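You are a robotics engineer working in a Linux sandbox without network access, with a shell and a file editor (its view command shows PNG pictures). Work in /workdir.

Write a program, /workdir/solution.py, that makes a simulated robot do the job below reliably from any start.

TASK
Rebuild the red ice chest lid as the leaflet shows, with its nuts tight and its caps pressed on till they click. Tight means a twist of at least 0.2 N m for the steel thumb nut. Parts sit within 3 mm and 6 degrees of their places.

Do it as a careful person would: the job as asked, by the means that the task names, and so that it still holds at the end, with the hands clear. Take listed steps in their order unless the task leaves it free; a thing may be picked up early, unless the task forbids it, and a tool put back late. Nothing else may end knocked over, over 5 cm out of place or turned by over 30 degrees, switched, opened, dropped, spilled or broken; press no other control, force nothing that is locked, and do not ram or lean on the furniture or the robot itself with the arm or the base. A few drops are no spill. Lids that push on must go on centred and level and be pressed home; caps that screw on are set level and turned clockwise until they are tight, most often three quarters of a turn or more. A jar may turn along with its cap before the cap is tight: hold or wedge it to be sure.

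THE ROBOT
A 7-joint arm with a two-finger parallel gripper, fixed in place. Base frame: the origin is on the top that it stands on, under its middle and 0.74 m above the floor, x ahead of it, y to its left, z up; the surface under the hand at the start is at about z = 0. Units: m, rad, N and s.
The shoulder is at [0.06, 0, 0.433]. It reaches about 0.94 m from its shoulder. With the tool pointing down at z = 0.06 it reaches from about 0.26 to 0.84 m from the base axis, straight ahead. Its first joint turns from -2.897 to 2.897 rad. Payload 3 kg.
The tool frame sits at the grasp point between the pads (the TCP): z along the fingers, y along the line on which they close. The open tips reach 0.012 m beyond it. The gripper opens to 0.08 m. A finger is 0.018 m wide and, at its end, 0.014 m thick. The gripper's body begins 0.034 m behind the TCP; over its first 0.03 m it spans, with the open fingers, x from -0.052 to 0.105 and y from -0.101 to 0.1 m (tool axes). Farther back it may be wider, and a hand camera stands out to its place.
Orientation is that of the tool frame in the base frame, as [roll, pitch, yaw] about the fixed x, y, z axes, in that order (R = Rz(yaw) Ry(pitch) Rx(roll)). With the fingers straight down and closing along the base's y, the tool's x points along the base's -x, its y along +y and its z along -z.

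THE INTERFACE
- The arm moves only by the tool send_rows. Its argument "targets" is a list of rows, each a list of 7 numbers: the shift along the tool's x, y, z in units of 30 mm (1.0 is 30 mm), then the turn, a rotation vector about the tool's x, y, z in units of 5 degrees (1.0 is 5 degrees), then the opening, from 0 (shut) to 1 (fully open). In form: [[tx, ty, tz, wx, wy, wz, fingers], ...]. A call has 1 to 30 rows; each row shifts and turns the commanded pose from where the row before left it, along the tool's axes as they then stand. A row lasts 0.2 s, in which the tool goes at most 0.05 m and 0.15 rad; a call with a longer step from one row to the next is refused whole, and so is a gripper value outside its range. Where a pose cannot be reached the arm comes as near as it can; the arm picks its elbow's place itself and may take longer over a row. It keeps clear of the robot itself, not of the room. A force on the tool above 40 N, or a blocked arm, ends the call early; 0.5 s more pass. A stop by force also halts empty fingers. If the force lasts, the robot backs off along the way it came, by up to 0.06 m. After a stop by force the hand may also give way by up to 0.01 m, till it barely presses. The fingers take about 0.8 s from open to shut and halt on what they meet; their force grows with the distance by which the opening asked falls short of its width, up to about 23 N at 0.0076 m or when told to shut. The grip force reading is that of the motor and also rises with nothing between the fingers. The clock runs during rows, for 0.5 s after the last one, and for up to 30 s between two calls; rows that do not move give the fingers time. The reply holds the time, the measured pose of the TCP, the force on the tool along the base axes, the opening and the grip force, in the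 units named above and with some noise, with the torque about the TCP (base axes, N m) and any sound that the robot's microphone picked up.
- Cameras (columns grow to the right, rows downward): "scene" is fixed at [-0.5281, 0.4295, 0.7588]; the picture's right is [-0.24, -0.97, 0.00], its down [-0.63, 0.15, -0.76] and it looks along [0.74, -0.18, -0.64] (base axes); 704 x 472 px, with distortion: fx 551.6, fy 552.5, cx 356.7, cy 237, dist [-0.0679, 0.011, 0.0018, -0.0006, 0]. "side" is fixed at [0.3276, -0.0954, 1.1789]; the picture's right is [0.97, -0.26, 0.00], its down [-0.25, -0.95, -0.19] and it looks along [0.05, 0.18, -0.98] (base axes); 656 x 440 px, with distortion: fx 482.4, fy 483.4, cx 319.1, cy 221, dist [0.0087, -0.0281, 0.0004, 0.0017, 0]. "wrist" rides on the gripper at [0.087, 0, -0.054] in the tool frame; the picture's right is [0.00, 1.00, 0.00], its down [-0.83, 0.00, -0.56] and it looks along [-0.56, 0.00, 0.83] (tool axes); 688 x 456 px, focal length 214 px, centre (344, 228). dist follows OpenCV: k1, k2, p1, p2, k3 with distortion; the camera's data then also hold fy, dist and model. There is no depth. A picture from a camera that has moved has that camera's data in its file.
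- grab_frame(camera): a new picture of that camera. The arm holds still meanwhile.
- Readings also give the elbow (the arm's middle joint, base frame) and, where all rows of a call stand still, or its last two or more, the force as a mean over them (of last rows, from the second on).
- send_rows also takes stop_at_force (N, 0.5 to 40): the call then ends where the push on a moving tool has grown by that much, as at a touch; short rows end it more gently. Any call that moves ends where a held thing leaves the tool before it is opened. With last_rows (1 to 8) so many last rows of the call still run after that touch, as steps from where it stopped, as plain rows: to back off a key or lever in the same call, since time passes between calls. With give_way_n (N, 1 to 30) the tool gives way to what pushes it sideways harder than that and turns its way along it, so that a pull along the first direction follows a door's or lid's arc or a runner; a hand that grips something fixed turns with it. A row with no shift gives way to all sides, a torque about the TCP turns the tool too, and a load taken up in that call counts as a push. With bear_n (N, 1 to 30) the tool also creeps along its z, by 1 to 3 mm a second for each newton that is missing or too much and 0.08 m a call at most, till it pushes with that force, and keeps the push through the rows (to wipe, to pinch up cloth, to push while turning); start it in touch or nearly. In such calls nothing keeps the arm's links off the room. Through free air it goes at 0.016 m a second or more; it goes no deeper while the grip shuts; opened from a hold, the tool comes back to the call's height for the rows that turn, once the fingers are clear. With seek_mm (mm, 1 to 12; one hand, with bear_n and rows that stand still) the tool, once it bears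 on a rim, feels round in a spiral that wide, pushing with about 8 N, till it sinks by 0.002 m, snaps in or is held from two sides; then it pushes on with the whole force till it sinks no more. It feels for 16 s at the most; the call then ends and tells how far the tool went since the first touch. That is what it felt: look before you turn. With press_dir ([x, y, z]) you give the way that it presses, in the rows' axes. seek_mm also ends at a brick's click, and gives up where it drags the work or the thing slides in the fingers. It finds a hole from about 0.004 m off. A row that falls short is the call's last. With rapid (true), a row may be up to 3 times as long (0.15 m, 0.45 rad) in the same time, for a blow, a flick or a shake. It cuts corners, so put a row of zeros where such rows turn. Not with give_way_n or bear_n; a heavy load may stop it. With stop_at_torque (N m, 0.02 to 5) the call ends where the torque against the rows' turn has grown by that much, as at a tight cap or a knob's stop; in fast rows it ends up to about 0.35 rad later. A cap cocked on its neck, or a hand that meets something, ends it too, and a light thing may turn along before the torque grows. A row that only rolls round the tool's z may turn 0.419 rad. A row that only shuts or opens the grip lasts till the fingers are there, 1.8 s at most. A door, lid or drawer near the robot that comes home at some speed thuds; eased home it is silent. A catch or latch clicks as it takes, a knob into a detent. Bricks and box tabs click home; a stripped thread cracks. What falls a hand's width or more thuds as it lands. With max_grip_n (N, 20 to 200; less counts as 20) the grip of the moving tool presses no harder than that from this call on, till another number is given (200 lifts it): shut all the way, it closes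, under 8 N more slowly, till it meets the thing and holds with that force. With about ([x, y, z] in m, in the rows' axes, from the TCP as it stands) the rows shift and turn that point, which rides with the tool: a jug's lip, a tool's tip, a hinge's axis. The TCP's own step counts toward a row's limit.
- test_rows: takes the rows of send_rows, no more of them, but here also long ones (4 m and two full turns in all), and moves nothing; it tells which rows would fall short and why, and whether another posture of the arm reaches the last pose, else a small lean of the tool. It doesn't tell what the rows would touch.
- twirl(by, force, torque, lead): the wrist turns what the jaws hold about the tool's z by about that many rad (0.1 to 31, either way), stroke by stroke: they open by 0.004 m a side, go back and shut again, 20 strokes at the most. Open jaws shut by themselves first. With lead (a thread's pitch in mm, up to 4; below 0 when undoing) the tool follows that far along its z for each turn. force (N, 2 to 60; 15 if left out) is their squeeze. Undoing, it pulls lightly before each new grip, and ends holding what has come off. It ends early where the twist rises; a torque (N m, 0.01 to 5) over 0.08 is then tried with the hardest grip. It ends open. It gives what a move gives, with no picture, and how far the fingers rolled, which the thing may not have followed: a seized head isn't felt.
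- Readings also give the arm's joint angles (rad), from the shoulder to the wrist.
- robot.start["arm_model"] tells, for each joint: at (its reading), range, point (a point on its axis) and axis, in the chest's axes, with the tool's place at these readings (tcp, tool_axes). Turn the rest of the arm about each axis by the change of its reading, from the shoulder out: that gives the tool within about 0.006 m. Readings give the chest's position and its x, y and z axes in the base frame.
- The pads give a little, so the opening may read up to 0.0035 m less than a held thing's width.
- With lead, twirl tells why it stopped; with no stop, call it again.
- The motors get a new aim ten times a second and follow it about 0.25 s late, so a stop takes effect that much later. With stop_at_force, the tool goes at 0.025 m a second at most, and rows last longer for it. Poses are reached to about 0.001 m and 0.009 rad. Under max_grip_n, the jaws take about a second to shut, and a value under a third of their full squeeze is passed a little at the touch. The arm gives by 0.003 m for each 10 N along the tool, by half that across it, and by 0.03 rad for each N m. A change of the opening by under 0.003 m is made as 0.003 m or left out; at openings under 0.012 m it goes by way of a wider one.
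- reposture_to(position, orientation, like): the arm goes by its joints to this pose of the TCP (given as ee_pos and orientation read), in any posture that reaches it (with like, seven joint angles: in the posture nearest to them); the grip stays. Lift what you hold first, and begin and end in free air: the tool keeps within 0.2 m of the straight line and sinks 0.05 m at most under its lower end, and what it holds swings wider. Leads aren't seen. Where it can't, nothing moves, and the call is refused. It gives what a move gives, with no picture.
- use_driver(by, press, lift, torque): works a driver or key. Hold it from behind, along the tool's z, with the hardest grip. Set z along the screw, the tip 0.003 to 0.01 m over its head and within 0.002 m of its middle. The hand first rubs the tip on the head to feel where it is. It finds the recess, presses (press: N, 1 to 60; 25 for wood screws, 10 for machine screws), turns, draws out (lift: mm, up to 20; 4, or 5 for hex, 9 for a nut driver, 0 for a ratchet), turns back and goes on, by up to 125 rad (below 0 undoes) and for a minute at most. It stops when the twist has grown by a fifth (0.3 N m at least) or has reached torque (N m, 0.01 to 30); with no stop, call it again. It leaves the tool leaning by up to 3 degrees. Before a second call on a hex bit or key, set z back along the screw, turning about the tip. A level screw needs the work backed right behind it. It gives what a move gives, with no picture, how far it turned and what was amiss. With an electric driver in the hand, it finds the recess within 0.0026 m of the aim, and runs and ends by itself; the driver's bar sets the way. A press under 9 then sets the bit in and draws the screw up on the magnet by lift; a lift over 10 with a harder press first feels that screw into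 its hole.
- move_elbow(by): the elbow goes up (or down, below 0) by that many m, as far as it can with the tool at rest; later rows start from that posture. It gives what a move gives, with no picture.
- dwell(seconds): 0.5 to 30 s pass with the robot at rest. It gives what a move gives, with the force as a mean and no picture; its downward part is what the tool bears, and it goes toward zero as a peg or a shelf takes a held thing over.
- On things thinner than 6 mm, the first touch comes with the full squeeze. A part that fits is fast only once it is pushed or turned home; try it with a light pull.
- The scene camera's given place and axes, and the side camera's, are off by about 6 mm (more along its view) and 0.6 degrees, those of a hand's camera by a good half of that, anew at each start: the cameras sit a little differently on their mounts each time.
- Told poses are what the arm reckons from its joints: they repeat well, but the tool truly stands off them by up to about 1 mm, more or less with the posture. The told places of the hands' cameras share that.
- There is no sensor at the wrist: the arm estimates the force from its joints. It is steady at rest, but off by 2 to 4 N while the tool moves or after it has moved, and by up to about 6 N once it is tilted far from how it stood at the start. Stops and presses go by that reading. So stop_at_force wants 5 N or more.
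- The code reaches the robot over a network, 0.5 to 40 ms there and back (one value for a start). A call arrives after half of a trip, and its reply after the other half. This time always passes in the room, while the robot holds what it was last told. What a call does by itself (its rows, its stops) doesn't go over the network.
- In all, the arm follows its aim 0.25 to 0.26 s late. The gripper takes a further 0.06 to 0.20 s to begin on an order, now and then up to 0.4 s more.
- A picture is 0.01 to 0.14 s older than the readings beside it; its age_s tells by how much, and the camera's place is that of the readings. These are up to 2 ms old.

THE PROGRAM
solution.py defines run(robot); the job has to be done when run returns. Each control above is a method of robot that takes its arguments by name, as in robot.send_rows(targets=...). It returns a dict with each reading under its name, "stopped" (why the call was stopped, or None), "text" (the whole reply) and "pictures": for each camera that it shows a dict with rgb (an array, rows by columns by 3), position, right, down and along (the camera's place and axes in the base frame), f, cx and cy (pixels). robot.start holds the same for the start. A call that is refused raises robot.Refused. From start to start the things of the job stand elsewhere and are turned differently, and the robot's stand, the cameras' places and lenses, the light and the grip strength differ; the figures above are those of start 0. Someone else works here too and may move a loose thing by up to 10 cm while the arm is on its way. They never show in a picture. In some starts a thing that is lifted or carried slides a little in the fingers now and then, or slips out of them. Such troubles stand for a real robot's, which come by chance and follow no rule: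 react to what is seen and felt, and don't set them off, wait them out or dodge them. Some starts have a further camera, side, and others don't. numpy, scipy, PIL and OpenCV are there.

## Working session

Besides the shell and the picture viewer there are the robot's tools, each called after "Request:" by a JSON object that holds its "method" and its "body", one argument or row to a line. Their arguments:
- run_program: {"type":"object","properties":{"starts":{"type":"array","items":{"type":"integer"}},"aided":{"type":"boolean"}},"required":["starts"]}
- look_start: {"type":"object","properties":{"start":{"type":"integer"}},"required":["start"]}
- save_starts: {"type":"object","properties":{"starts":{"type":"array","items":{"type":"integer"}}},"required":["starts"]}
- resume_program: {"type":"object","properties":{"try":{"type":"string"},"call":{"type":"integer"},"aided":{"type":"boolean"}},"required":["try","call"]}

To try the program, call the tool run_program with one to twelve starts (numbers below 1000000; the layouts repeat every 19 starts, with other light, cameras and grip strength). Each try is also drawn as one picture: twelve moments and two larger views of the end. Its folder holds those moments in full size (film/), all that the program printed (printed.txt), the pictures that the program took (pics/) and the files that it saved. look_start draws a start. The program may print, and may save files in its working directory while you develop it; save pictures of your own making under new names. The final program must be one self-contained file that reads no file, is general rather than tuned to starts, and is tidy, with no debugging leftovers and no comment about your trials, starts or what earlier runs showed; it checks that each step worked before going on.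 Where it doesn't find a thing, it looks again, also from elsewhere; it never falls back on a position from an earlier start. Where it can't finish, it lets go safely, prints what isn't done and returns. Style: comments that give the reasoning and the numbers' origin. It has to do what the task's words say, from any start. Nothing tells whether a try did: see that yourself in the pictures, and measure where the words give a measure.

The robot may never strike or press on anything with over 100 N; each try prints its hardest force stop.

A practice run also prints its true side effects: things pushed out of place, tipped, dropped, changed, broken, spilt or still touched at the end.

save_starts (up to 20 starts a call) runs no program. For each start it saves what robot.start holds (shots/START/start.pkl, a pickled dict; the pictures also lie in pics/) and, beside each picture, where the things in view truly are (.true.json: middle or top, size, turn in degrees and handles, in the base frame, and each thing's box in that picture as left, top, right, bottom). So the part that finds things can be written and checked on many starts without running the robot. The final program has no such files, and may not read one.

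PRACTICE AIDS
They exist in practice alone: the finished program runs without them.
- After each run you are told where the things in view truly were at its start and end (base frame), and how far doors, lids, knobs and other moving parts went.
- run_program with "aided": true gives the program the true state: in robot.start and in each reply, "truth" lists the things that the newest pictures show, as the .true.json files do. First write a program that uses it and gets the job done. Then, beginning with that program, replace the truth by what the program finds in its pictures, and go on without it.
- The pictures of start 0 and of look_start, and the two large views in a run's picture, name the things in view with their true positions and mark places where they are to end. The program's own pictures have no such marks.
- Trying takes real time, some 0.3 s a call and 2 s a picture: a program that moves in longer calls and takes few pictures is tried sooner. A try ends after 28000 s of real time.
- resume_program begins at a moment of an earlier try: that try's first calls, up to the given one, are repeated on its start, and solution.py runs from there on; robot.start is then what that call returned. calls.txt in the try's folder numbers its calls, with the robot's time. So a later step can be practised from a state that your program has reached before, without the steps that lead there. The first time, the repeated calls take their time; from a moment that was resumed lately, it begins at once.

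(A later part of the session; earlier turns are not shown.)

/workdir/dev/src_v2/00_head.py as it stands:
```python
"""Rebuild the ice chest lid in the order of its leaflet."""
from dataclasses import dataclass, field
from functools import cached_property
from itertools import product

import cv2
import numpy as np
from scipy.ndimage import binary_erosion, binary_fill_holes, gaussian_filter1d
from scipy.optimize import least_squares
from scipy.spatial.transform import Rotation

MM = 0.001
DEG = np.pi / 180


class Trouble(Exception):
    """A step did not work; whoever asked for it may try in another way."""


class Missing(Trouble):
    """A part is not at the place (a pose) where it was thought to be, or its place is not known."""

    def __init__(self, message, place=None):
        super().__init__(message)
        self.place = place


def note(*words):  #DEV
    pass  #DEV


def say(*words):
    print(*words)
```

```bash
cd /workdir/dev; wc -l src/*; cat src/00_head.py src/10_geometry.py src/20_robot.py
```

```text
    35 src/00_head.py
   110 src/10_geometry.py
   380 src/20_robot.py
   209 src/30_shapes.py
   260 src/40_vision.py
    81 src/45_finding.py
   363 src/50_bench.py
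   426 src/60_hands.py
   436 src/70_job.py
    31 src/80_run.py
  2331 total
"""Rebuild the ice chest lid in the order of its leaflet."""
from dataclasses import dataclass
from functools import cache, cached_property
from itertools import product

import cv2
import numpy as np
from scipy.ndimage import binary_erosion, binary_fill_holes, gaussian_filter1d
from scipy.optimize import least_squares
from scipy.spatial.transform import Rotation

MM = 0.001
DEG = np.pi / 180


class Trouble(Exception):
    """A step did not work; whoever asked for it may try in another way."""


class Missing(Trouble):
    """A part is not at the place (a pose) where it was thought to be, or its place is not known."""

    def __init__(self, message, place=None):
        super().__init__(message)
        self.place = place


def note(*words):  #DEV
    pass  #DEV


def say(*words):
    print(*words)


# ---------------------------------------------------------------------------
# Geometry. Poses are 4 x 4 matrices, in the base frame unless named otherwise.
# ---------------------------------------------------------------------------

def shift(x=0.0, y=0.0, z=0.0):
    pose = np.eye(4)
    pose[:3, 3] = x, y, z
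    return pose


def turn(x=0.0, y=0.0, z=0.0):
    """The turn with this rotation vector."""
    pose = np.eye(4)
    pose[:3, :3] = cv2.Rodrigues(np.array([x, y, z], float))[0]
    return pose


def level(x, y, yaw, z=0.0):
    return shift(x, y, z) @ turn(z=yaw)


def nudge(six):
    """A small change of pose from three shifts and a rotation vector."""
    return shift(*six[:3]) @ turn(*six[3:6])


def inverse(pose):
    return np.linalg.inv(pose)


def carry(pose, points):
    """Points (n x 3) as one pose or a stack of poses places them."""
    return np.asarray(points, float) @ np.swapaxes(pose[..., :3, :3], -1, -2) + pose[..., None, :3, 3]


def heading(pose):
    return np.arctan2(pose[1, 0], pose[0, 0])


def wrap(angle, period=2 * np.pi):
    return (angle + period / 2) % period - period / 2


def apart(a, b):
    """Distance between two poses as seen from above."""
    return np.linalg.norm(a[:2, 3] - b[:2, 3])


def differ(a, b):
    """How far two poses differ; a turn counts by the way that it makes 0.1 m from its axis."""
    change = inverse(a) @ b
    return np.linalg.norm(change[:3, 3]) + 0.1 * Rotation.from_matrix(change[:3, :3]).magnitude()


def unit(vectors):
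    return vectors / (np.linalg.norm(vectors, axis=-1, keepdims=True) + 1e-12)


def lattice(*axes):
    return np.array(list(product(*axes)), float)


class Box:
    """A block from corner `low` to corner `high` in a frame, grown on all sides by `pad`."""

    def __init__(self, low, high, frame=np.eye(4), pad=0.0):
        low, high = np.array(low, float), np.array(high, float)
        self.frame = frame @ shift(*(low + high) / 2)
        self.half, self.pad = (high - low) / 2, pad

    def local(self, points):
        return (points - self.frame[:3, 3]) @ self.frame[:3, :3]

    def corners(self):
        return carry(self.frame, lattice((-1, 1), (-1, 1), (-1, 1)) * (self.half + self.pad))

    def distance(self, points):
        x, y, z = np.moveaxis(np.abs(self.local(points)) - self.half, -1, 0)
        outside = np.sqrt(np.maximum(x, 0) ** 2 + np.maximum(y, 0) ** 2 + np.maximum(z, 0) ** 2)
        return outside + np.minimum(np.maximum(np.maximum(x, y), z), 0) - self.pad

    def hides(self, eye, points):
        """Whether the block lies between the eye and each point."""
        start = self.local(eye)
        way = self.local(points) - start
        way = np.where(np.abs(way) < 1e-9, 1e-9, way)
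        half = self.half + self.pad
        a, b = (-half - start) / way, (half - start) / way
        enter, leave = np.minimum(a, b).max(-1), np.maximum(a, b).min(-1)
        return (enter < leave) & (leave > 0) & (enter < 1)


def clearance(boxes, centres, radii, far=0.025):
    """The least gap, up to `far`, between the boxes and each set of spheres (centres: sets x spheres x 3).

    To save time the spheres are bunched by the dozen, and bunches that lie far off are skipped.
    """
    bunches = np.minimum(np.arange(-(-len(radii) // 12) * 12), len(radii) - 1).reshape(-1, 12)
    centres = centres[..., bunches, :]
    radii, middles = np.broadcast_to(radii[bunches], centres.shape[:-1]), centres.mean(-2)
    spans = (np.linalg.norm(centres - middles[..., None, :], axis=-1) + radii).max(-1)
    gaps = np.full(spans.shape, far)
    if gaps.size:
        heart = middles.reshape(-1, 3).mean(0)
        extent = (np.linalg.norm(middles - heart, axis=-1) + spans).max()
        for box in [box for box in boxes if box.distance(heart) < extent + far]:
            near = box.distance(middles) - spans < gaps
            gaps[near] = np.minimum(gaps[near], (box.distance(centres[near]) - radii[near]).min(-1))
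    return gaps.min(-1)

# ---------------------------------------------------------------------------
# The robot: its shape, its kinematics and its moves.
# ---------------------------------------------------------------------------

DOWN = turn(x=np.pi)   # fingers straight down, the hand camera on the frame's +x side
TIP = 12 * MM          # the fingertips reach this far beyond the TCP
FINGER = 9 * MM        # half a finger's width
WIDE = 80 * MM         # the full opening
AXIS = np.array([0.06, 0.0])  # where the first joint's axis stands

# The robot's own stand, measured in the fixed cameras' pictures: the plate that overhangs the
# table, the foot under it, the arm's base with its column, and the pole on the plate's corner.
PLATE = Box((-0.2, -0.13, 0.073), (0.15, 0.21, 0.1), pad=3 * MM)
STAND = [PLATE,
         Box((0, 0, -0.1), (0, 0, -0.03), pad=0.115),
         Box((-0.04, -0.02, 0.14), (0.05, 0.02, 0.17), pad=0.07),
         Box((0.06, 0, 0.17), (0.06, 0, 0.44), pad=0.075),
         Box((-0.17, 0.165, 0.1), (-0.17, 0.165, 1.5), pad=0.04)]
TABLE = Box((-2, -2, -1), (2, 2, 0))


def spheres(xs, ys, zs, radius):
    return np.array([(*centre, radius) for centre in product(xs, ys, zs)])


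# The hand without its fingers as spheres (x, y, z, radius) in the tool frame: the task's figures,
# refined from side views of the hand, with 2 to 3 mm to spare.
HAND = np.vstack([
    spheres((-0.013, 0.013), np.linspace(-0.094, 0.094, 13), (-0.042,), 0.011),
    spheres((0,), np.linspace(-0.082, 0.082, 9), (-0.06, -0.088), 0.028),
    spheres((-0.044,), (-0.009, 0.009), (-0.048, -0.068), 0.012),     # box on the hand's back
    spheres((0.092,), (0,), (-0.061,), 0.021),                        # camera
    spheres((0.04, 0.06), (0,), (-0.08,), 0.016),                     # its bracket
    spheres((-0.015, 0.015), (-0.068,), (-0.127,), 0.026),            # guiding grip
    spheres((0,), (0,), (-0.13, -0.17, -0.21, -0.25), 0.049)])        # wrist
NOTHING = np.empty((0, 4))
OUT_OF_REACH = "out of reach"


def hand_spheres(opening):
    """The hand with its fingers, which step 13 mm outward between pad and root."""
    y = opening / 2 + np.array([3, 11]) * MM
    sides = np.r_[y, -y]
    return np.vstack([HAND,
                      spheres((-6 * MM, 6 * MM), sides, (9 * MM, 2 * MM, -5 * MM), 3 * MM),
                      spheres((0,), np.array([-1, 1]) * (opening / 2 + 0.014), (-0.014,), 0.009),
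                      spheres((0,), np.array([-1, 1]) * (opening / 2 + 0.019), (-0.027,), 0.011)])


class Kinematics:
    """The arm as robot.start["arm_model"] gives it. All methods take stacks of postures."""

    def __init__(self, start):
        model, chest = start["arm_model"], np.array(start["chest position"])
        self.home = np.array(model["at"])
        self.low, self.high = np.array(model["range"]).T
        self.points = np.array(model["point"]) + chest
        self.axes = unit(np.array(model["axis"]))
        self.tool = shift(*(np.array(model["tcp"]) + chest))
        self.tool[:3, :3] = Rotation.from_matrix(np.array(model["tool_axes"]).T).as_matrix()
        self.cross = [np.cross(np.eye(3), axis) for axis in self.axes]

    def forward(self, q):
        """Tool poses, and a point on each joint's axis with that axis."""
        pose = np.tile(np.eye(4), (len(q), 1, 1))
        points, axes = np.empty((2, len(q), 7, 3))
        for j, k in enumerate(self.cross):
            axes[:, j] = pose[:, :3, :3] @ self.axes[j]
            points[:, j] = pose[:, :3, :3] @ self.points[j] + pose[:, :3, 3]
            angle = (q[:, j] - self.home[j])[:, None, None]
            pose[:, :3, :3] = pose[:, :3, :3] @ (np.eye(3) + np.sin(angle) * k + (1 - np.cos(angle)) * (k @ k))
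            pose[:, :3, 3] = points[:, j] - pose[:, :3, :3] @ self.points[j]
        return pose @ self.tool, points, axes

    def solve(self, goals, q, rounds=40, margin=0.04):
        """Damped least squares from postures q, kept `margin` rad off the joints' ends."""
        low, high = self.low + margin, self.high - margin
        q = np.clip(q, low, high)
        for _ in range(rounds):
            pose, points, axes = self.forward(q)
            twist = Rotation.from_matrix(goals[:, :3, :3] @ pose[:, :3, :3].swapaxes(1, 2)).as_rotvec()
            error = np.hstack([goals[:, :3, 3] - pose[:, :3, 3], 0.3 * twist])
            jacobian = np.concatenate([np.cross(axes, pose[:, None, :3, 3] - points), 0.3 * axes], -1)
            if np.abs(error).max() < 0.05 * MM:
                break
            for _ in range(2):  # the second pass leaves out the joints that push against their ends
                square = jacobian.swapaxes(1, 2) @ jacobian + 2e-4 * np.eye(6)
                step = (jacobian @ np.linalg.solve(square, error[..., None]))[..., 0]
                stuck = ((q <= low) & (step < 0)) | ((q >= high) & (step > 0))
                jacobian = jacobian * ~stuck[..., None]
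            step /= np.maximum(1, np.abs(step).max(1, keepdims=True) / 0.4)
            q = np.clip(q + step, low, high)
        return q, np.abs(error).max(1) < 0.5 * MM

    def seeds(self, goal):
        """Starting postures for a pose: the elbow up, then swung to either side."""
        azimuth = np.arctan2(goal[1, 3] - AXIS[1], goal[0, 3] - AXIS[0])
        roll = wrap(azimuth - np.arctan2(goal[1, 1], goal[0, 1]) + np.pi / 2 + 0.8) - 0.8
        rows = []
        for swing, wrist in ((0, 0), (0.5, -0.9), (-0.5, 0.9), (0.9, -1.6), (-0.9, 1.6), (0, 1.4), (0, -1.4)):
            rows.append([azimuth - swing, 0.6, swing, 2.4, wrist, 0.5, wrap(roll - 0.7 * wrist + 0.8) - 0.8])
        return np.array(rows)

    def links(self, q):
        """Tool poses, and the arm from elbow to wrist as spheres (centres, radii)."""
        pose, points, axes = self.forward(q)
        elbow, wrist, flange = points[:, 3], points[:, 5], points[:, 6]
        along, bulge = axes[:, 4], axes[:, 5]
        centres = [wrist, (wrist + flange) / 2, wrist + 0.075 * bulge, wrist + 0.07 * bulge - 0.09 * along,
                   wrist + 0.035 * bulge - 0.18 * along, wrist - 0.27 * along, elbow]
        return pose, np.stack(centres, 1), np.array([0.06, 0.05, 0.058, 0.05, 0.055, 0.065, 0.1])


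@dataclass(eq=False)
class Way:
    """Tool poses that rows will join, from free air to the work, and the posture at the first."""
    cost: float
    poses: np.ndarray
    posture: np.ndarray
    choice: int = 0   # which of several ends it leads to


class Arm:
    """Plans and makes moves. `obstacles()` gives the boxes that the arm is to keep off."""

    def __init__(self, robot, obstacles):
        self.robot, self.obstacles = robot, obstacles
        self.kinematics = Kinematics(robot.start)
        self.reading = robot.start
        self.aim = self.pose      # the commanded pose, from which the next row starts
        self.fingers = WIDE       # the commanded opening
        self.load = NOTHING       # spheres round what is held, in the tool frame
        self.vain = []            # poses that the arm failed to get to
        self.snaps = 0            # how many the microphone has picked up

    @property
    def pose(self):
        pose = shift(*self.reading["ee_pos"])
        pose[:3, :3] = Rotation.from_euler("xyz", self.reading["orientation"]).as_matrix()
        return pose

    @property
    def joints(self):
        return np.array(self.reading["joint angles"])

    @property
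    def opening(self):
        return self.reading["opening"]

    def told(self, words):
        return words in self.reading["text"]

    @property
    def dropped(self):
        return self.told("left the tool")

    def call(self, control, **arguments):
        try:
            self.reading = getattr(self.robot, control)(**arguments)
        except self.robot.Refused as refusal:
            raise Trouble(f"{control} was refused: {refusal}") from None
        self.snaps += self.told("snap")
        return self.reading["stopped"]

    # -- planning --

    def hand_gap(self, poses, opening, boxes, load=NOTHING, table=True):
        shape = np.vstack([hand_spheres(opening), load])
        return clearance(boxes + STAND + [TABLE] * table, carry(poses, shape[:, :3]), shape[:, 3])

    def gap(self, q, opening, boxes, load=NOTHING):
        """The least gap between the whole arm, in each posture, and everything else."""
        poses, centres, radii = self.kinematics.links(q)
        return np.minimum(self.hand_gap(poses, opening, boxes, load), clearance(boxes + STAND + [TABLE], centres, radii))

    def postures(self, ways, opening, boxes, load=NOTHING):
        """For each way (poses that rows will join), the best posture at its first pose and its cost.

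        The cost is infinite where the arm cannot follow the way clear of the boxes.
        """
        ways = np.array(ways)
        best, cost = np.zeros((len(ways), 7)), np.full(len(ways), np.inf)
        free = np.flatnonzero((self.hand_gap(ways, opening, boxes, load) > 0).all(1))
        if len(free):
            seeds = np.array([self.kinematics.seeds(ways[i, -1]) for i in free])
            owner, q = np.repeat(free, seeds.shape[1]), seeds.reshape(-1, 7)
            # Solve the last pose first, as it is the tightest, and walk back from there.
            room = np.full(len(q), np.inf)
            for k in reversed(range(ways.shape[1])):
                if len(q):
                    last = k == ways.shape[1] - 1
                    new, good = self.kinematics.solve(ways[owner, k], q, 40 if last else 12)
                    good &= last | (np.abs(new - q).max(1) < 1.2)
                    good[good] = self.gap(new[good], opening, boxes, load) > 0
                    room = np.minimum(room, np.minimum(new - self.kinematics.low, self.kinematics.high - new).min(1))
                    owner, q, room = owner[good], new[good], room[good]
            # An upright elbow and a straight wrist, well off the joints' ends, track rows best.
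            # The robot refuses many postures with the elbow far out or the wrist turned over.
            swing, wrist = np.abs(q[:, 2]), np.abs(q[:, 4])
            price = (0.3 * swing + 0.3 * wrist + 4 * np.maximum(0, 0.2 - room) + 0.05 * np.abs(q - self.joints).sum(1)
                     + 3 * np.maximum(0, swing - 0.9) + 2 * ((wrist > 1.7) & (q[:, 5] < -0.12)))
            for i, posture, amount in zip(owner, q, price):
                if amount < cost[i]:
                    best[i], cost[i] = posture, amount
        for pose in self.vain:
            cost[free] += [3 * any(differ(pose, ways[i, k]) < 0.02 for k in (0, -1)) for i in free]
        return best, cost

    def way_in(self, ends, opening, boxes, load, height, prices=0.0):
        """The cheapest way down to one of the tool poses `ends` from `height` above it, or None.

        It leads straight down if it can; under the stand's plate it comes in from the side.
        """
        ends = np.array(ends)
        costs = self.postures(ends[:, None], opening, boxes)[1] + prices
        usable = [k for k in np.argsort(costs) if np.isfinite(costs[k])]
        for far in (0, 0.04, 0.08, 0.13, 0.2) if usable else ():
            # The side leg's heights clear the table, the cleats, small parts, the foam or the studs.
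            moves = [(far * np.cos(angle), far * np.sin(angle), low * MM) for angle in np.arange(0, 360, 30) * DEG
                     for low in (5, 14, 22, 35, 46) if low * MM < height] if far else [(0, 0, height)]
            options = list(product(usable[:3] if far else usable, moves))
            corners = np.array([((x, y, height), (x, y, low), (0, 0, low), (0, 0, 0)) for _, (x, y, low) in options])
            steps = np.linspace(corners[:, :-1], corners[:, 1:], 6, endpoint=False, axis=2).reshape(-1, 18, 3)
            poses = np.repeat(ends[[k for k, _ in options], None], 19, 1)
            poses[:, :18, :3, 3] += steps
            gaps = self.hand_gap(poses[:, 0], opening, boxes, load) - 6 * MM
            for k in (12, 6, 9, 3, 11, 10, 8, 7, 5, 4) if far else ():
                gaps[gaps > 0] = np.minimum(gaps[gaps > 0], self.hand_gap(poses[gaps > 0, k], opening, boxes, load))
            free = gaps > 0
            free[free] = self.hand_gap(poses[free, 13:], opening, [], load, table=False).min(1, initial=1) > 0
            order = sorted(np.flatnonzero(free), key=lambda i: -gaps[i])[:30]
            if order:
                postures, prizes = self.postures(poses[order][:, (0, 6, 12, 15, 18)], opening, boxes)
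                prizes += 4 * far + 100 * np.maximum(0, 4 * MM - gaps[order])
                prizes += np.broadcast_to(prices, len(ends))[[options[i][0] for i in order]]
                best = prizes.argmin()
                if np.isfinite(prizes[best]):
                    corners = (0, 6, 12, 18) if far else (0, 18)
                    return Way(prizes[best], poses[order[best], corners], postures[best], options[order[best]][0])
        return None

    def rolling_room(self, q, opening, boxes):
        """How far the last joint can turn back and forth from a posture, in steps of 10 degrees."""
        room = []
        for way in (-1, 1):
            turned = q + way * np.arange(1, 31)[:, None] * np.eye(7)[6] * 10 * DEG
            free = (turned[:, 6] > self.kinematics.low[6] + 0.05) & (turned[:, 6] < self.kinematics.high[6] - 0.05)
            free &= self.hand_gap(self.kinematics.forward(turned)[0], opening, boxes) > 0
            room.append(int(np.argmin(np.append(free, False))))
        return room

    def route(self, goal):
        """Postures that lead to the goal posture by straight joint moves in free air."""
        boxes, start = self.obstacles(), self.joints
        ends = np.array([start, goal])
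        slack = self.gap(ends, self.opening, boxes, self.load) - 2 * MM

        def free(a, b):
            """Keep 15 mm off, except near an end that is itself closer to something."""
            q = np.linspace(a, b, 3 + int(np.abs(b - a).max() / 0.03))
            poses = self.kinematics.forward(q)[0]
            away = np.abs(q[:, None] - ends).max(-1)
            needed = np.minimum(0.015, (slack + 0.02 * away).min(1))
            sinks = min(poses[0, 2, 3], poses[-1, 2, 3]) - poses[:, 2, 3].min()
            return sinks < 0.04 and all((self.gap(q[k::4], self.opening, boxes, self.load) >= needed[k::4]).all()
                                        for k in (2, 0, 1, 3) if k < len(q))

        if free(start, goal):
            return [goal]
        # Otherwise go by postures above and beside the two ends, the nearest that will do.
        moves = [(0, 0, up) for up in (0.03, 0.07, 0.12, 0.2, 0.3)]
        moves += [(far * np.cos(angle), far * np.sin(angle), up) for far, up, angle in
                  product((0.08, 0.18), (0.02, 0.07, 0.18), np.arange(0, 360, 60) * DEG)]
        moves.sort(key=lambda move: np.hypot(*move[:2]) + move[2])
        stops = []
        for q, pose in zip(ends, self.kinematics.forward(ends)[0]):
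            found, good = self.kinematics.solve(np.array([shift(*move) @ pose for move in moves]),
                                                np.tile(q, (len(moves), 1)), 20)
            good &= self.gap(found, self.opening, boxes, self.load) > 0.015
            stops.append([q] + [stop for stop in found[good] if free(q, stop)])
        pairs = sorted(product(range(len(stops[0])), range(len(stops[1]))), key=sum)[1:]
        for i, j in pairs[:400]:
            if free(stops[0][i], stops[1][j]):
                return [stops[0][i]] * (i > 0) + [stops[1][j]] * (j > 0) + [goal]
        # Last, by an upright posture 0.45 m out and 0.4 m up, where the hand can turn freely.
        for share in (0.5, 0.0, 1.0):
            middle = start + (goal - start) * share
            middle = np.array([middle[0] + middle[2], -0.25, 0, 2.4, 0, 1.0, middle[6] + 0.7 * middle[4]])
            middle = np.clip(middle, self.kinematics.low + 0.1, self.kinematics.high - 0.1)
            ways = [next((k for k, stop in enumerate(side) if free(stop, middle)), None) for side in stops]
            if None not in ways:
                i, j = ways
                return [stops[0][i]] * (i > 0) + [middle] + [stops[1][j]] * (j > 0) + [goal]
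        raise Trouble("no free way for the arm")

    # -- moving --

    def reposture(self, goal, q):
        stopped = self.call("reposture_to", position=goal[:3, 3].tolist(), like=q.tolist(),
                            orientation=Rotation.from_matrix(goal[:3, :3]).as_euler("xyz").tolist())
        self.aim = self.pose if stopped else goal
        return stopped

    def leg(self, goal, q):
        """One straight joint move. Close to its stand the robot refuses these, but still follows rows."""
        try:
            return self.reposture(goal, q)
        except Trouble:
            between = np.linspace(self.joints, q, 2 + int(np.abs(q - self.joints).max() / 0.2))[1:]
            stopped = self.move(*self.kinematics.forward(between)[0][:-1], goal, step=0.04)
            return self.reposture(goal, q) if stopped == OUT_OF_REACH else stopped

    def travel(self, pose, posture):
        """Go to a pose in free air."""
        try:
            steps, last = [], self.joints
            for stop in self.route(posture):
                # Short legs keep the tool near the straight line, as reposture_to demands.
                legs = 1 + int(np.abs(stop - last)[:4].max() / 1.1)
                steps += list(np.linspace(last, stop, legs + 1)[1:])
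                last = stop
            for q, goal in zip(steps, [*self.kinematics.forward(np.array(steps))[0][:-1], pose]):
                if stopped := self.leg(goal, q):
                    raise Trouble(f"the arm was stopped on its way: {stopped}")
        except Trouble:
            if not self.dropped:
                self.vain.append(pose)
            raise

    def row(self, start, goal):
        change = inverse(start) @ goal
        twist = Rotation.from_matrix(change[:3, :3]).as_rotvec()
        return [*(change[:3, 3] / 0.03).tolist(), *(twist / (5 * DEG)).tolist(), self.fingers / WIDE]

    def send(self, poses, **options):
        """Send one row for each pose; gives the reason if the tool did not get to the last."""
        for first in range(0, len(poses), 30):
            some = poses[first:first + 30]
            stopped = self.call("send_rows", targets=list(map(self.row, [self.aim] + some, some)), **options)
            if self.told("row's line"):   # after a touch, the commanded pose is as far along as the tool got
                way = unit(some[-1][:3, 3] - self.aim[:3, 3])
                self.aim = shift(*way * (way @ (self.pose[:3, 3] - self.aim[:3, 3]))) @ self.aim
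            elif stopped or self.told(OUT_OF_REACH):
                self.aim = self.pose
                stopped = stopped or (OUT_OF_REACH if differ(self.pose, some[-1]) > 2 * MM else None)
            else:
                self.aim = some[-1]
            if stopped:
                return stopped
        return None

    def move(self, *goals, step=0.025, **options):
        """Go straight through the poses, `step` m and 0.12 rad a row at most."""
        poses = []
        for start, goal in zip((self.aim,) + goals, goals):
            way = goal[:3, 3] - start[:3, 3]
            twist = Rotation.from_matrix(start[:3, :3].T @ goal[:3, :3]).as_rotvec()
            count = 1 + int(max(np.linalg.norm(way) / step, np.linalg.norm(twist) / 0.12))
            poses += [shift(*way * share) @ start @ turn(*twist * share) for share in np.arange(1, count + 1) / count]
        return self.send(poses, **options)

    def rolling(self, start, angle):
        """Poses that roll the tool about its z; rows that do nothing else may turn 0.419 rad each."""
        count = 1 + int(abs(angle) / 0.4)
        return [start @ turn(z=angle * k / count) for k in range(1, count + 1)]

    def roll(self, angle, sink=0.0, **options):
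        """Go `sink` along the fingers, then roll."""
        start = self.aim @ shift(z=sink)
        return self.send([start] * bool(sink) + self.rolling(start, angle), **options)

    def can_roll(self, angle):
        poses = self.rolling(self.aim, angle)
        rows = list(map(self.row, [self.aim] + poses, poses))
        return "every row is in reach" in self.robot.test_rows(targets=rows)["text"]

    def set_fingers(self, opening, **options):
        self.fingers = float(np.clip(opening, 0, WIDE))
        self.call("send_rows", targets=[[0] * 6 + [self.fingers / WIDE]], **options)
```

```bash
cd /workdir/dev; cat src/70_job.py src/80_run.py
```

```text
# ---------------------------------------------------------------------------
# The leaflet's steps.
# ---------------------------------------------------------------------------

PLATE_TOP = DECK + 8 * MM    # of a hinge leaf or the latch catch on the deck
FLANGE_TOP = DECK + 4 * MM   # of the liner's ends
PITCH = 1 * MM               # of the studs' thread
THREAD = 5.7 * MM            # a nut that rests on its stud has this far to go

# The leaflet's order, with each part's seat in the shell's frame.
STEPS = ([Part("long foam" if length > 0.08 else "short foam", shift(x, 0, POCKET_FLOOR)) for x, length in POCKETS]
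         + [Part(kind, shift(*stud, DECK)) for kind, stud in zip(("hinge", "hinge", "latch"), STUDS)]
         + [Part("nut", shift(*stud, PLATE_TOP)) for stud in STUDS]
         + [Part("liner", shift(z=DECK))]
         + [Part("cap", shift(*post, FLANGE_TOP)) for post in POSTS])


@dataclass
class Fit:
    """How a kind of part goes into its seat. Heights are in mm above the seat."""
    touch: float     # it first meets its pocket, stud or posts here,
    short: float     # is let go here,
    entered: float   # or here at the highest;
    face: float      # then the fingertips press on a face this high,
    fingers: float   # this far apart,
    force: float     # with this force (N)


FOAM_FIT, PLATE_FIT = Fit(18, 3.5, 9, 30.5, 20, 6), Fit(17, 0, 4, 8, 12, 8)
FITS = {"long foam": FOAM_FIT, "short foam": FOAM_FIT, "hinge": PLATE_FIT, "latch": PLATE_FIT,
        "nut": Fit(9, THREAD / MM, 8, 18, 12, 6), "liner": Fit(17, 0, 12, 31, 0, 10), "cap": Fit(13, 3, 8, 17, 0, 25)}


class Job:
    def __init__(self, robot):
        self.bench = Bench()
        self.arm = Arm(robot, self.bench.obstacles)
        self.eyes = Eyes(self.arm, self.bench)
        self.hands = Hands(self.arm, self.bench, self.eyes)

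    # -- planning --

    def placed(self, seat):
        """The part in its seat, in the base frame."""
        return seat.within(self.bench.shell)

    def plan_mount(self, seat, held_pose, grip):
        """The cheapest Way that brings a part, held like this, to where it is let go; or None."""
        pose, prices = self.placed(seat).pose @ shift(z=FITS[seat.kind].short * MM), 0.0
        places = [pose @ turn(z=yaw) for yaw in np.arange(0, 2 * np.pi - 0.01, PERIOD[seat.kind] or 15 * DEG)]
        if seat.kind == "nut":   # only an upright hand with 40 degrees of room can turn it
            if held_pose[2, 2] > -0.99:
                return None
            boxes, opening = self.bench.obstacles(), grip.width + 8 * MM
            postures, costs = self.arm.postures([[place @ inverse(held_pose)] for place in places], opening, boxes)
            rooms = [sum(self.arm.rolling_room(q, opening, boxes)) if np.isfinite(cost) else 0
                     for q, cost in zip(postures, costs)]
            prices = np.array([8 / min(room, 29) if room >= 4 else np.inf for room in rooms])
        return self.hands.plan_place(places, Part(seat.kind, held_pose), grip, prices)

    def onward(self, seat):
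        """For Hands.plan_pick: what it costs to get to a seat with a part in a grip."""
        known = {}

        def cost(grip):
            key = tuple((grip.held if PERIOD[seat.kind] else grip.held[:, 2:]).round(3).ravel())
            if key not in known:
                way = self.plan_mount(seat, grip.held, grip)
                known[key] = way.cost if way else Hands.REGRIP
            return known[key]
        return cost

    def hardship(self, shell):
        """The cost of the worst seat, were the shell in this pose."""
        bench, worst = self.bench, 0.0
        before = bench.shell, bench.mounted, bench.loose
        try:
            for count, seat in enumerate(STEPS):
                bench.shell, bench.mounted, bench.loose = shell, STEPS[:count], []
                onward, best = self.onward(seat), Hands.REGRIP
                for grip in sorted(grips_for(seat.kind), key=lambda grip: grip.price):
                    if best > max(worst, grip.price + 0.5) and grip.price < 3:
                        best = min(best, grip.price + onward(grip))
                note("hardship", seat.kind, round(best, 1))
                worst = max(worst, best)
                if worst >= Hands.REGRIP:
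                    break
        finally:
            bench.shell, bench.mounted, bench.loose = before
        return worst

    def onward_to(self, kind, places, prices=0.0):
        """For Hands.plan_pick: what it costs to set the whole shell or lid down in one of the places."""
        def cost(grip):
            way = self.hands.plan_place(places, Part(kind, grip.held), grip, prices)
            return way.cost if way else Hands.REGRIP
        return cost

    def choose_site(self):
        """A place for the shell where the hand gets at every seat, with the fewest parts in the way."""
        bench = self.bench
        places = self.hands.free_places("shell", np.arange(0, 360, 45) * DEG, bench.obstacles(*bench.loose), 0.02)
        work = carry(places, np.c_[np.vstack([STUDS, POSTS]), np.full(7, 0.1)])
        cramped = np.min([box.distance(work) for box in bench.furniture() + STAND], (0, 2))
        stretch = np.abs(np.linalg.norm(work[..., :2] - AXIS, axis=-1) - 0.5).max(1)
        brink = carry(inverse(bench.frame), work)[..., 1].min(1) - bench.bounds[1]
        spots = np.array([part.pose[:3, 3] for part in bench.loose])
        sizes = np.array([part.shape.radius for part in bench.loose])
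        blocking = np.array([Part("shell", place).box(0.015).distance(spots) < sizes for place in places])
        price = (blocking @ (1 + 20 * sizes) + 60 * np.maximum(0, 0.125 - cramped) + 60 * np.maximum(0, stretch - 0.18)
                 + 20 * np.maximum(0, 0.1 - brink) + np.linalg.norm(places[:, :2, 3] - bench.nest[:2, 3], axis=1))
        home = self.onward_to("lid", *self.landings())
        loose, bench.loose = bench.loose, []
        try:
            for place in places[np.argsort(price)[:20]]:
                moves = ((Part("shell", bench.nest), self.onward_to("shell", [place])), (Part("lid", place), home))
                reaches = (self.hands.plan_pick(*move) for move in moves)
                note("site", (inverse(bench.frame) @ place)[:2, 3], heading(inverse(bench.frame) @ place) / DEG)
                if all(reach and reach.way.cost < Hands.REGRIP for reach in reaches) and self.hardship(place) < 4:
                    return place
        finally:
            bench.loose = loose
        raise Trouble("there is no place where the arm can work on the shell")

    def plan_push(self, side):
        """The Way by which the shut fingers push the lid into its nest from a side, or None.

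        `side` is a unit vector in the nest's frame. The fingertips pass just over the 12 mm cleat,
        from 45 mm out to 2 mm beyond where the opposite cleat stops the lid.
        """
        bench, paths = self.bench, []
        inward, outward = np.arctan2(-side[1], -side[0]) / DEG, bench.nest[:3, :3] @ side
        for along, (yaw, tilt) in product((0, -20, 20), ((0, 30), (0, 15), (0, 0), (0, 43), (180, 0), (180, -15))):
            lead = TIP * abs(np.sin(tilt * DEG)) + FINGER * np.cos(tilt * DEG)
            x, y, _ = side * (SHELL_SIZE + lead - 3 * MM) / MM + np.cross(side, (0, 0, along))
            end = bench.nest @ Grip(x, y, 15, inward + yaw, 0, 0, tilt).pose
            paths.append([shift(*outward * 0.045 + (0, 0, Hands.LIFT)) @ end, shift(*outward * 0.045) @ end, end])
        boxes = bench.furniture() + [box for seat in STEPS for box in seat.within(bench.nest @ shift(z=0.016)).boxes()]
        postures, costs = self.arm.postures(paths, 0, boxes)
        costs += 100 * np.maximum(0, 12 * MM - self.arm.hand_gap(np.array(paths)[:, -1], 0, [], table=False))
        best = np.argmin(costs + np.arange(len(costs)) / 20)
        return Way(costs[best], np.array(paths[best]), postures[best]) if np.isfinite(costs[best]) else None

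    def landings(self):
        """Places, with prices, in which the lid rests on two cleats and can be pushed off them."""
        xs, ys = ([sign for sign in (-1, 1) if self.plan_push(sign * axis)] for axis in np.eye(3)[:2])
        offsets = np.array([(x * off, y * off, 9) for x, y, off in product(xs, ys, (8, 16, 26))]).reshape(-1, 3) * MM
        return [self.bench.nest @ shift(*offset) for offset in offsets], 10 * np.abs(offsets[:, 0])

    # -- fetching --

    def candidates(self, kind):
        """The likeliest parts of a kind; failing those, unchecked ones that may have been taken amiss."""
        bench = self.bench
        if kind in WHOLE:
            return [Part(kind, bench.shell, 1.0)]
        parts = sorted([part for part in bench.loose if part.kind == kind], key=lambda part: -part.merit)
        parts = parts[:NEEDED[kind] - sum(part.kind == kind for part in bench.mounted)]
        rivals = next(rivals for rivals in RIVALS if kind in rivals)
        return parts or [part for part in bench.loose if part.kind in rivals and part.merit < 1]

    def plan_fetch(self, kind, onward):
        """The cheapest Reach for a part of a kind, once whatever blocks it is out of the way."""
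        hands, bench = self.hands, self.bench
        for _ in range(12):
            if not (parts := self.candidates(kind)):
                break
            reaches = [reach for part in parts
                       if (reach := hands.plan_pick(part, onward if part.kind == kind else lambda grip: 0.0))]
            reach = min(reaches, key=lambda reach: reach.way.cost, default=None)
            if reach and reach.part.kind == kind:
                return reach
            if reach:
                self.arm.travel(reach.way.poses[0], reach.way.posture)
                hands.inspect(reach.part, self.eyes.snap())
                continue
            reach = next(filter(None, (hands.plan_pick(part, onward, bench.loose) for part in parts)), None)
            if not ((reach and hands.make_way(reach)) or any(map(hands.drag, parts))):
                raise Missing(f"no {kind} can be reached", parts[0].pose)
        raise Missing(f"no {kind} was found")

    def fetch(self, seat):
        """Get a part into the hand; gives the Way to its seat."""
        hands = self.hands
        for _ in range(3):
            onward = self.onward(seat)
            hands.take(lambda: self.plan_fetch(seat.kind, onward))
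            if way := self.plan_mount(seat, self.bench.held.pose, hands.grip):
                return way
            hands.put_aside(onward)
        raise Trouble(f"the {seat.kind}'s seat is out of reach")

    # -- mounting --

    def line_up(self, seat, way):
        """Bring the held part over its seat. Gives the tool's pose in which it is to be let go."""
        bench = self.bench
        for _ in range(2):
            self.hands.bring(way)
            shell = bench.shell_in(self.eyes.snap(), self.placed(seat).pose[:3, 3])
            if shell is not None:
                change = shell @ inverse(bench.shell)
                return change @ way.poses[-1], change
            self.hands.carefully(self.hands.back_out())
            self.eyes.follow_shell()
            way = self.plan_mount(seat, bench.held.pose, self.hands.grip)
            if way is None:
                raise Trouble(f"the {seat.kind}'s seat is out of reach")
        self.hands.bring(way)
        return way.poses[-1], np.eye(4)

    def insert(self, kind, goal):
        """Lower the held part into its seat; if it catches, push harder and then feel for the way in."""
        arm, hands, fit = self.arm, self.hands, FITS[kind]

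        def height():
            hands.carefully()
            note("down", (arm.pose[:3, 3] - goal[:3, 3]) / MM)
            return (arm.pose[2, 3] - goal[2, 3]) / MM

        above = min((fit.touch - fit.short + 4) * MM, arm.aim[2, 3] - goal[2, 3])
        hands.carefully(arm.move(shift(z=above) @ goal, step=0.015))
        end = goal if kind == "cap" or "foam" in kind else shift(z=-1.5 * MM) @ goal
        arm.move(end, step=0.003, stop_at_force=Hands.TOUCH)
        if height() > 1.5:
            arm.move(shift(z=2 * MM) @ arm.aim)
            arm.move(end, step=0.003, stop_at_force=10)
        for radius in (3, 6):
            if height() > 2:
                arm.call("send_rows", targets=[[0] * 6 + [arm.fingers / WIDE]] * 5, bear_n=10, seek_mm=radius,
                         press_dir=(-arm.pose[2, :3]).tolist())
                arm.aim = arm.pose
        if not -6 < height() < fit.entered - fit.short:
            raise Trouble(f"the {kind} did not go into its seat")

    def press(self, part, force):
        """Press on a part with the fingertips; gives how far it stands above its seat, in mm."""
        arm, fit = self.arm, FITS[part.kind]
        top = carry(part.pose, [(0, 0, fit.face * MM)])[0]
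        lowest = carry(arm.aim, [(-FINGER * np.clip(arm.aim[2, 0] / 0.1, -1, 1), 0, TIP)])[0]
        clear = shift(z=top[2] + (fit.entered + 3) * MM - lowest[2]) @ arm.aim
        # As near the middle of the face as the robot's stand allows.
        starts = np.array([shift(*(top - lowest)[:2] * share) @ clear for share in (1, 0.75, 0.5, 0.25, 0)])
        start = starts[np.argmax(np.append(arm.hand_gap(starts[:-1], fit.fingers * MM, []) > 0, True))]
        arm.move(clear)
        arm.set_fingers(fit.fingers * MM)
        arm.move(start)
        goal = shift(z=-(fit.entered + 3) * MM) @ start
        # The arm gives by 0.3 mm for each newton, so the rows have to aim that much deeper.
        for _ in range(2):
            arm.move(shift(z=-(0.4 * force - 0.4) * MM) @ goal, step=0.002, stop_at_force=force)
            height = (arm.pose[2, 3] - goal[2, 3]) / MM
            note("pressed", (arm.pose[:3, 3] - goal[:3, 3]) / MM)
            if height < 1.8:
                break
            force *= 1.4
        arm.move(clear)
        return height

    def turning_room(self, opening):
        """How far the hand can roll back and forth round a nut, 290 degrees in all at most."""
        arm, step, ends = self.arm, 10 * DEG, []
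        for way, count in zip((-1, 1), arm.rolling_room(arm.joints, opening, self.bench.obstacles())):
            low, high = 0, count + 1   # the robot knows best where its own body stops it
            while high - low > 1:
                middle = count if high > count else (low + high) // 2
                low, high = (middle, high) if arm.can_roll(way * middle * step) else (low, middle)
            ends.append(way * low * step)
        excess = max(0, ends[1] - ends[0] - 290 * DEG)
        return ends[0] + excess / 2, ends[1] - excess / 2

    def shell_turned(self, stud):
        """Whether a new picture shows the shell turned clockwise about a stud."""
        bench, view, pivot = self.bench, self.eyes.snap(), shift(*stud)
        for angle in np.arange(0, -22, -7) * DEG:
            fit = EdgeFit([view], bench.shell_edges, pivot @ turn(z=angle) @ inverse(pivot) @ bench.shell,
                          (2 * MM, 2 * MM, 0.5 * MM, 0, 0, 4 * DEG), bright=True, pivot=pivot)
            if fit.support > 0.7 and fit.count > 15:
                note("turned", round(fit.support, 2), fit.count, heading(inverse(bench.shell) @ fit.pose) / DEG)
                if heading(inverse(bench.shell) @ fit.pose) > -2.5 * DEG:
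                    return False
                bench.shell = shift(z=-fit.pose[2, 3]) @ fit.pose
                return True
        note("turned?", round(fit.support, 2), fit.count)
        return False

    def screw_down(self, goal):
        """Turn the nut stroke by stroke until it is tight.

        It seats after 5.7 to 7 turns, as the thread takes up to a turn to catch. From then on the
        fingers slip on it, at 0.3 to 0.5 N m, or a shell that stands free turns along, at about as
        much. Such a shell is therefore watched after every 10 degrees of the last turns.
        """
        arm, hands, bench = self.arm, self.hands, self.bench
        opening, start = hands.grip.width + 8 * MM, arm.aim
        back, forth = self.turning_room(opening)
        note("room", back / DEG, forth / DEG)
        if forth - back < 25 * DEG:
            arm.vain.append(goal)
            raise Trouble("the hand has no room to turn the nut")
        hands.hold(None)
        free, nearly = apart(bench.shell, bench.nest) > 0.02, THREAD / PITCH - 0.3
        angle, turns, twists, tight = 0.0, 0.0, 0, False

        def roll_to(target, sink=0.0, **options):
            nonlocal angle
            stopped = arm.roll(target - angle, sink, **options)
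            if stopped:   # rows turn one way only, so the angle lies between the two ends
                low = min(angle, target) - 0.3
                target = low + (heading(inverse(start) @ arm.aim) - low) % (2 * np.pi)
            angle = target
            return stopped

        for _ in range(150):
            arm.set_fingers(opening)
            roll_to(back, arm.aim[2, 3] - goal[2, 3] + min(turns * PITCH, THREAD - 1 * MM))
            hands.shut("nut")
            if not hands.feels("nut", hands.grip):
                raise Missing("the nut came off its stud", arm.pose)
            stopped = None
            while angle < forth - 1 * DEG and not (stopped or tight):
                before, step = angle, max(10 * DEG, (nearly - turns) * 2 * np.pi) if free else np.inf
                stopped = roll_to(min(forth, angle + step), stop_at_torque=0.3)
                turns += (angle - before) / (2 * np.pi)
                tight = free and (stopped or turns > nearly) and self.shell_turned(goal[:3, 3])
            # The joints' friction can pass for a twist in one stroke, and a weak grip may never show one.
            twists = twists + 1 if stopped else 0
            note("turns", round(turns, 2), twists)
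            if tight or (turns > nearly + 1.6 and twists > 1) or turns > nearly + 3:
                break
        else:
            raise Trouble("the nut would not turn")
        arm.set_fingers(opening)
        roll_to(0.0)

    def is_seated(self, seat, views):
        """Whether the pictures show the part in its seat, to the task's 3 mm and 6 degrees."""
        bench, part = self.bench, self.placed(seat)
        deck = Box(SHELL_SIZE * (-1, -1, 0), SHELL_SIZE - (0, 0, 1 * MM), bench.shell)
        fit = fit_part(views, part, 4 * MM, [deck])
        change = inverse(part.pose) @ fit.pose
        note("verify", seat.kind, round(fit.support, 2), fit.count, change[:2, 3] / MM, heading(change) / DEG)
        return fit.support > 0.45 and fit.count > 15 and apart(fit.pose, part.pose) < 3 * MM and abs(heading(change)) < 6 * DEG

    def install(self, seat, way):
        arm, hands, bench = self.arm, self.hands, self.bench
        goal, change = self.line_up(seat, way)
        self.insert(seat.kind, goal)
        part = self.placed(seat).within(change)
        part.pose[:2, 3] += (arm.pose[:2, 3] - goal[:2, 3]) * (apart(arm.pose, goal) > 1.5 * MM)
        if seat.kind == "nut":
            self.screw_down(goal)
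        else:
            hands.let_go()
        snaps = arm.snaps
        height = self.press(part, FITS[seat.kind].force)
        arm.set_fingers(hands.grip.width + 6 * MM)
        hands.back_out()
        if abs(height) > 3 and arm.snaps == snaps:
            raise Missing(f"the {seat.kind} stands {height:.0f} mm off its seat", part.pose)
        bench.mounted.append(seat)
        if seat.kind == "nut" or not self.is_seated(seat, [self.eyes.snap()]):
            views = self.eyes.follow_shell()
            if not self.is_seated(seat, views):
                pose = self.placed(seat).pose
                if not self.is_seated(seat, self.eyes.look_round(pose[:3, 3], pose[None, :3, 3], (0.12, 0.12))):
                    bench.mounted.remove(seat)
                    raise Missing(f"the {seat.kind} does not show in its seat", pose)

    def recover(self, trouble, seat):
        """Get the hand free and empty, and look for whatever has gone astray."""
        arm, hands, bench = self.arm, self.hands, self.bench
        lost = trouble.place if isinstance(trouble, Missing) else None
        if bench.held and not hands.feels(bench.held.kind, hands.grip):
            lost = arm.pose @ bench.held.pose
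            hands.hold(None)
        hands.back_out()
        if bench.held:
            hands.carefully()
            hands.put_aside(self.onward(seat) if bench.held.kind == seat.kind else lambda grip: 0.0)
        elif seat.kind in WHOLE:
            arm.set_fingers(WIDE)
            if lost is not None:
                bench.shell = level(*lost[:2, 3], heading(lost))
            self.eyes.follow_shell()
        elif lost is not None:
            arm.set_fingers(WIDE)
            self.eyes.search(lost[:3, 3])
        elif isinstance(trouble, Missing):
            arm.set_fingers(WIDE)
            self.eyes.survey([])

    def persist(self, seat, step):
        """Do a step for a seat, and after any trouble tidy up and try again."""
        trouble = None
        for _ in range(10):
            try:
                if trouble:
                    self.recover(trouble, seat)
                return step()
            except Trouble as caught:
                trouble = caught
                say(f"{trouble}; trying again")
        raise trouble

    def mount(self, seat):
        self.persist(seat, lambda: self.install(seat, self.fetch(seat)))

    def endangered(self):
        """The small parts that the hand could hardly get at once the lid has grown."""
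        bench = self.bench
        near = [part for part in bench.loose if not PERIOD[part.kind] and apart(part.pose, bench.shell) < 0.25]
        bench.mounted = STEPS
        reaches = [self.hands.plan_pick(part, ignoring=bench.loose) for part in near]
        bench.mounted = []
        return [part for part, reach in zip(near, reaches) if reach is None or reach.way.cost > 3]

    def rebuild(self):
        bench = self.bench
        self.eyes.find_shell()
        self.eyes.survey(self.eyes.views)
        bench.reserved.append(Part("lid", bench.nest).box(0.02))
        cramped = self.hardship(bench.nest) >= Hands.REGRIP
        if cramped:
            site = self.choose_site()
            area = site.box(0.015)
            bench.reserved.append(area)
            self.persist(STEPS[0], lambda: self.hands.clear([], [
                part for part in bench.loose if area.distance(part.pose[:3, 3]) < part.shape.radius]))
            self.mount(site)
        self.persist(STEPS[0], lambda: self.hands.clear([], self.endangered()))
        for seat in STEPS:
            self.mount(seat)
        if cramped:
            self.mount(Part("lid", bench.nest))

    def finish(self):
        """Leave the hand empty, open and well clear of the work."""
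        arm, hands, bench = self.arm, self.hands, self.bench
        hands.back_out()
        if bench.held and hands.feels(bench.held.kind, hands.grip):
            hands.put_aside()
        hands.hold(None)
        arm.set_fingers(WIDE)
        if bench.shell is not None:
            poses = self.eyes.aims((*bench.shell[:2, 3], DECK), (0.32,))
            self.eyes.look(poses, np.maximum(poses[:, 2, 3] - 0.18, 0))

    def undone(self):
        left = [seat.kind for seat in STEPS if seat not in self.bench.mounted]
        if self.bench.shell is not None and apart(self.bench.shell, self.bench.nest) > 0.01:
            left.append("the lid back in its nest")
        return left


def run(robot):
    job = Job(robot)
    try:
        job.rebuild()
    except Trouble as trouble:
        print(f"Stopped, because {trouble}. Not done: {', '.join(job.undone()) or 'the last check'}.")
    else:
        print("The lid is rebuilt.")
    try:
        job.finish()
    except Trouble as trouble:
        print(f"The hand could not withdraw: {trouble}.")
```

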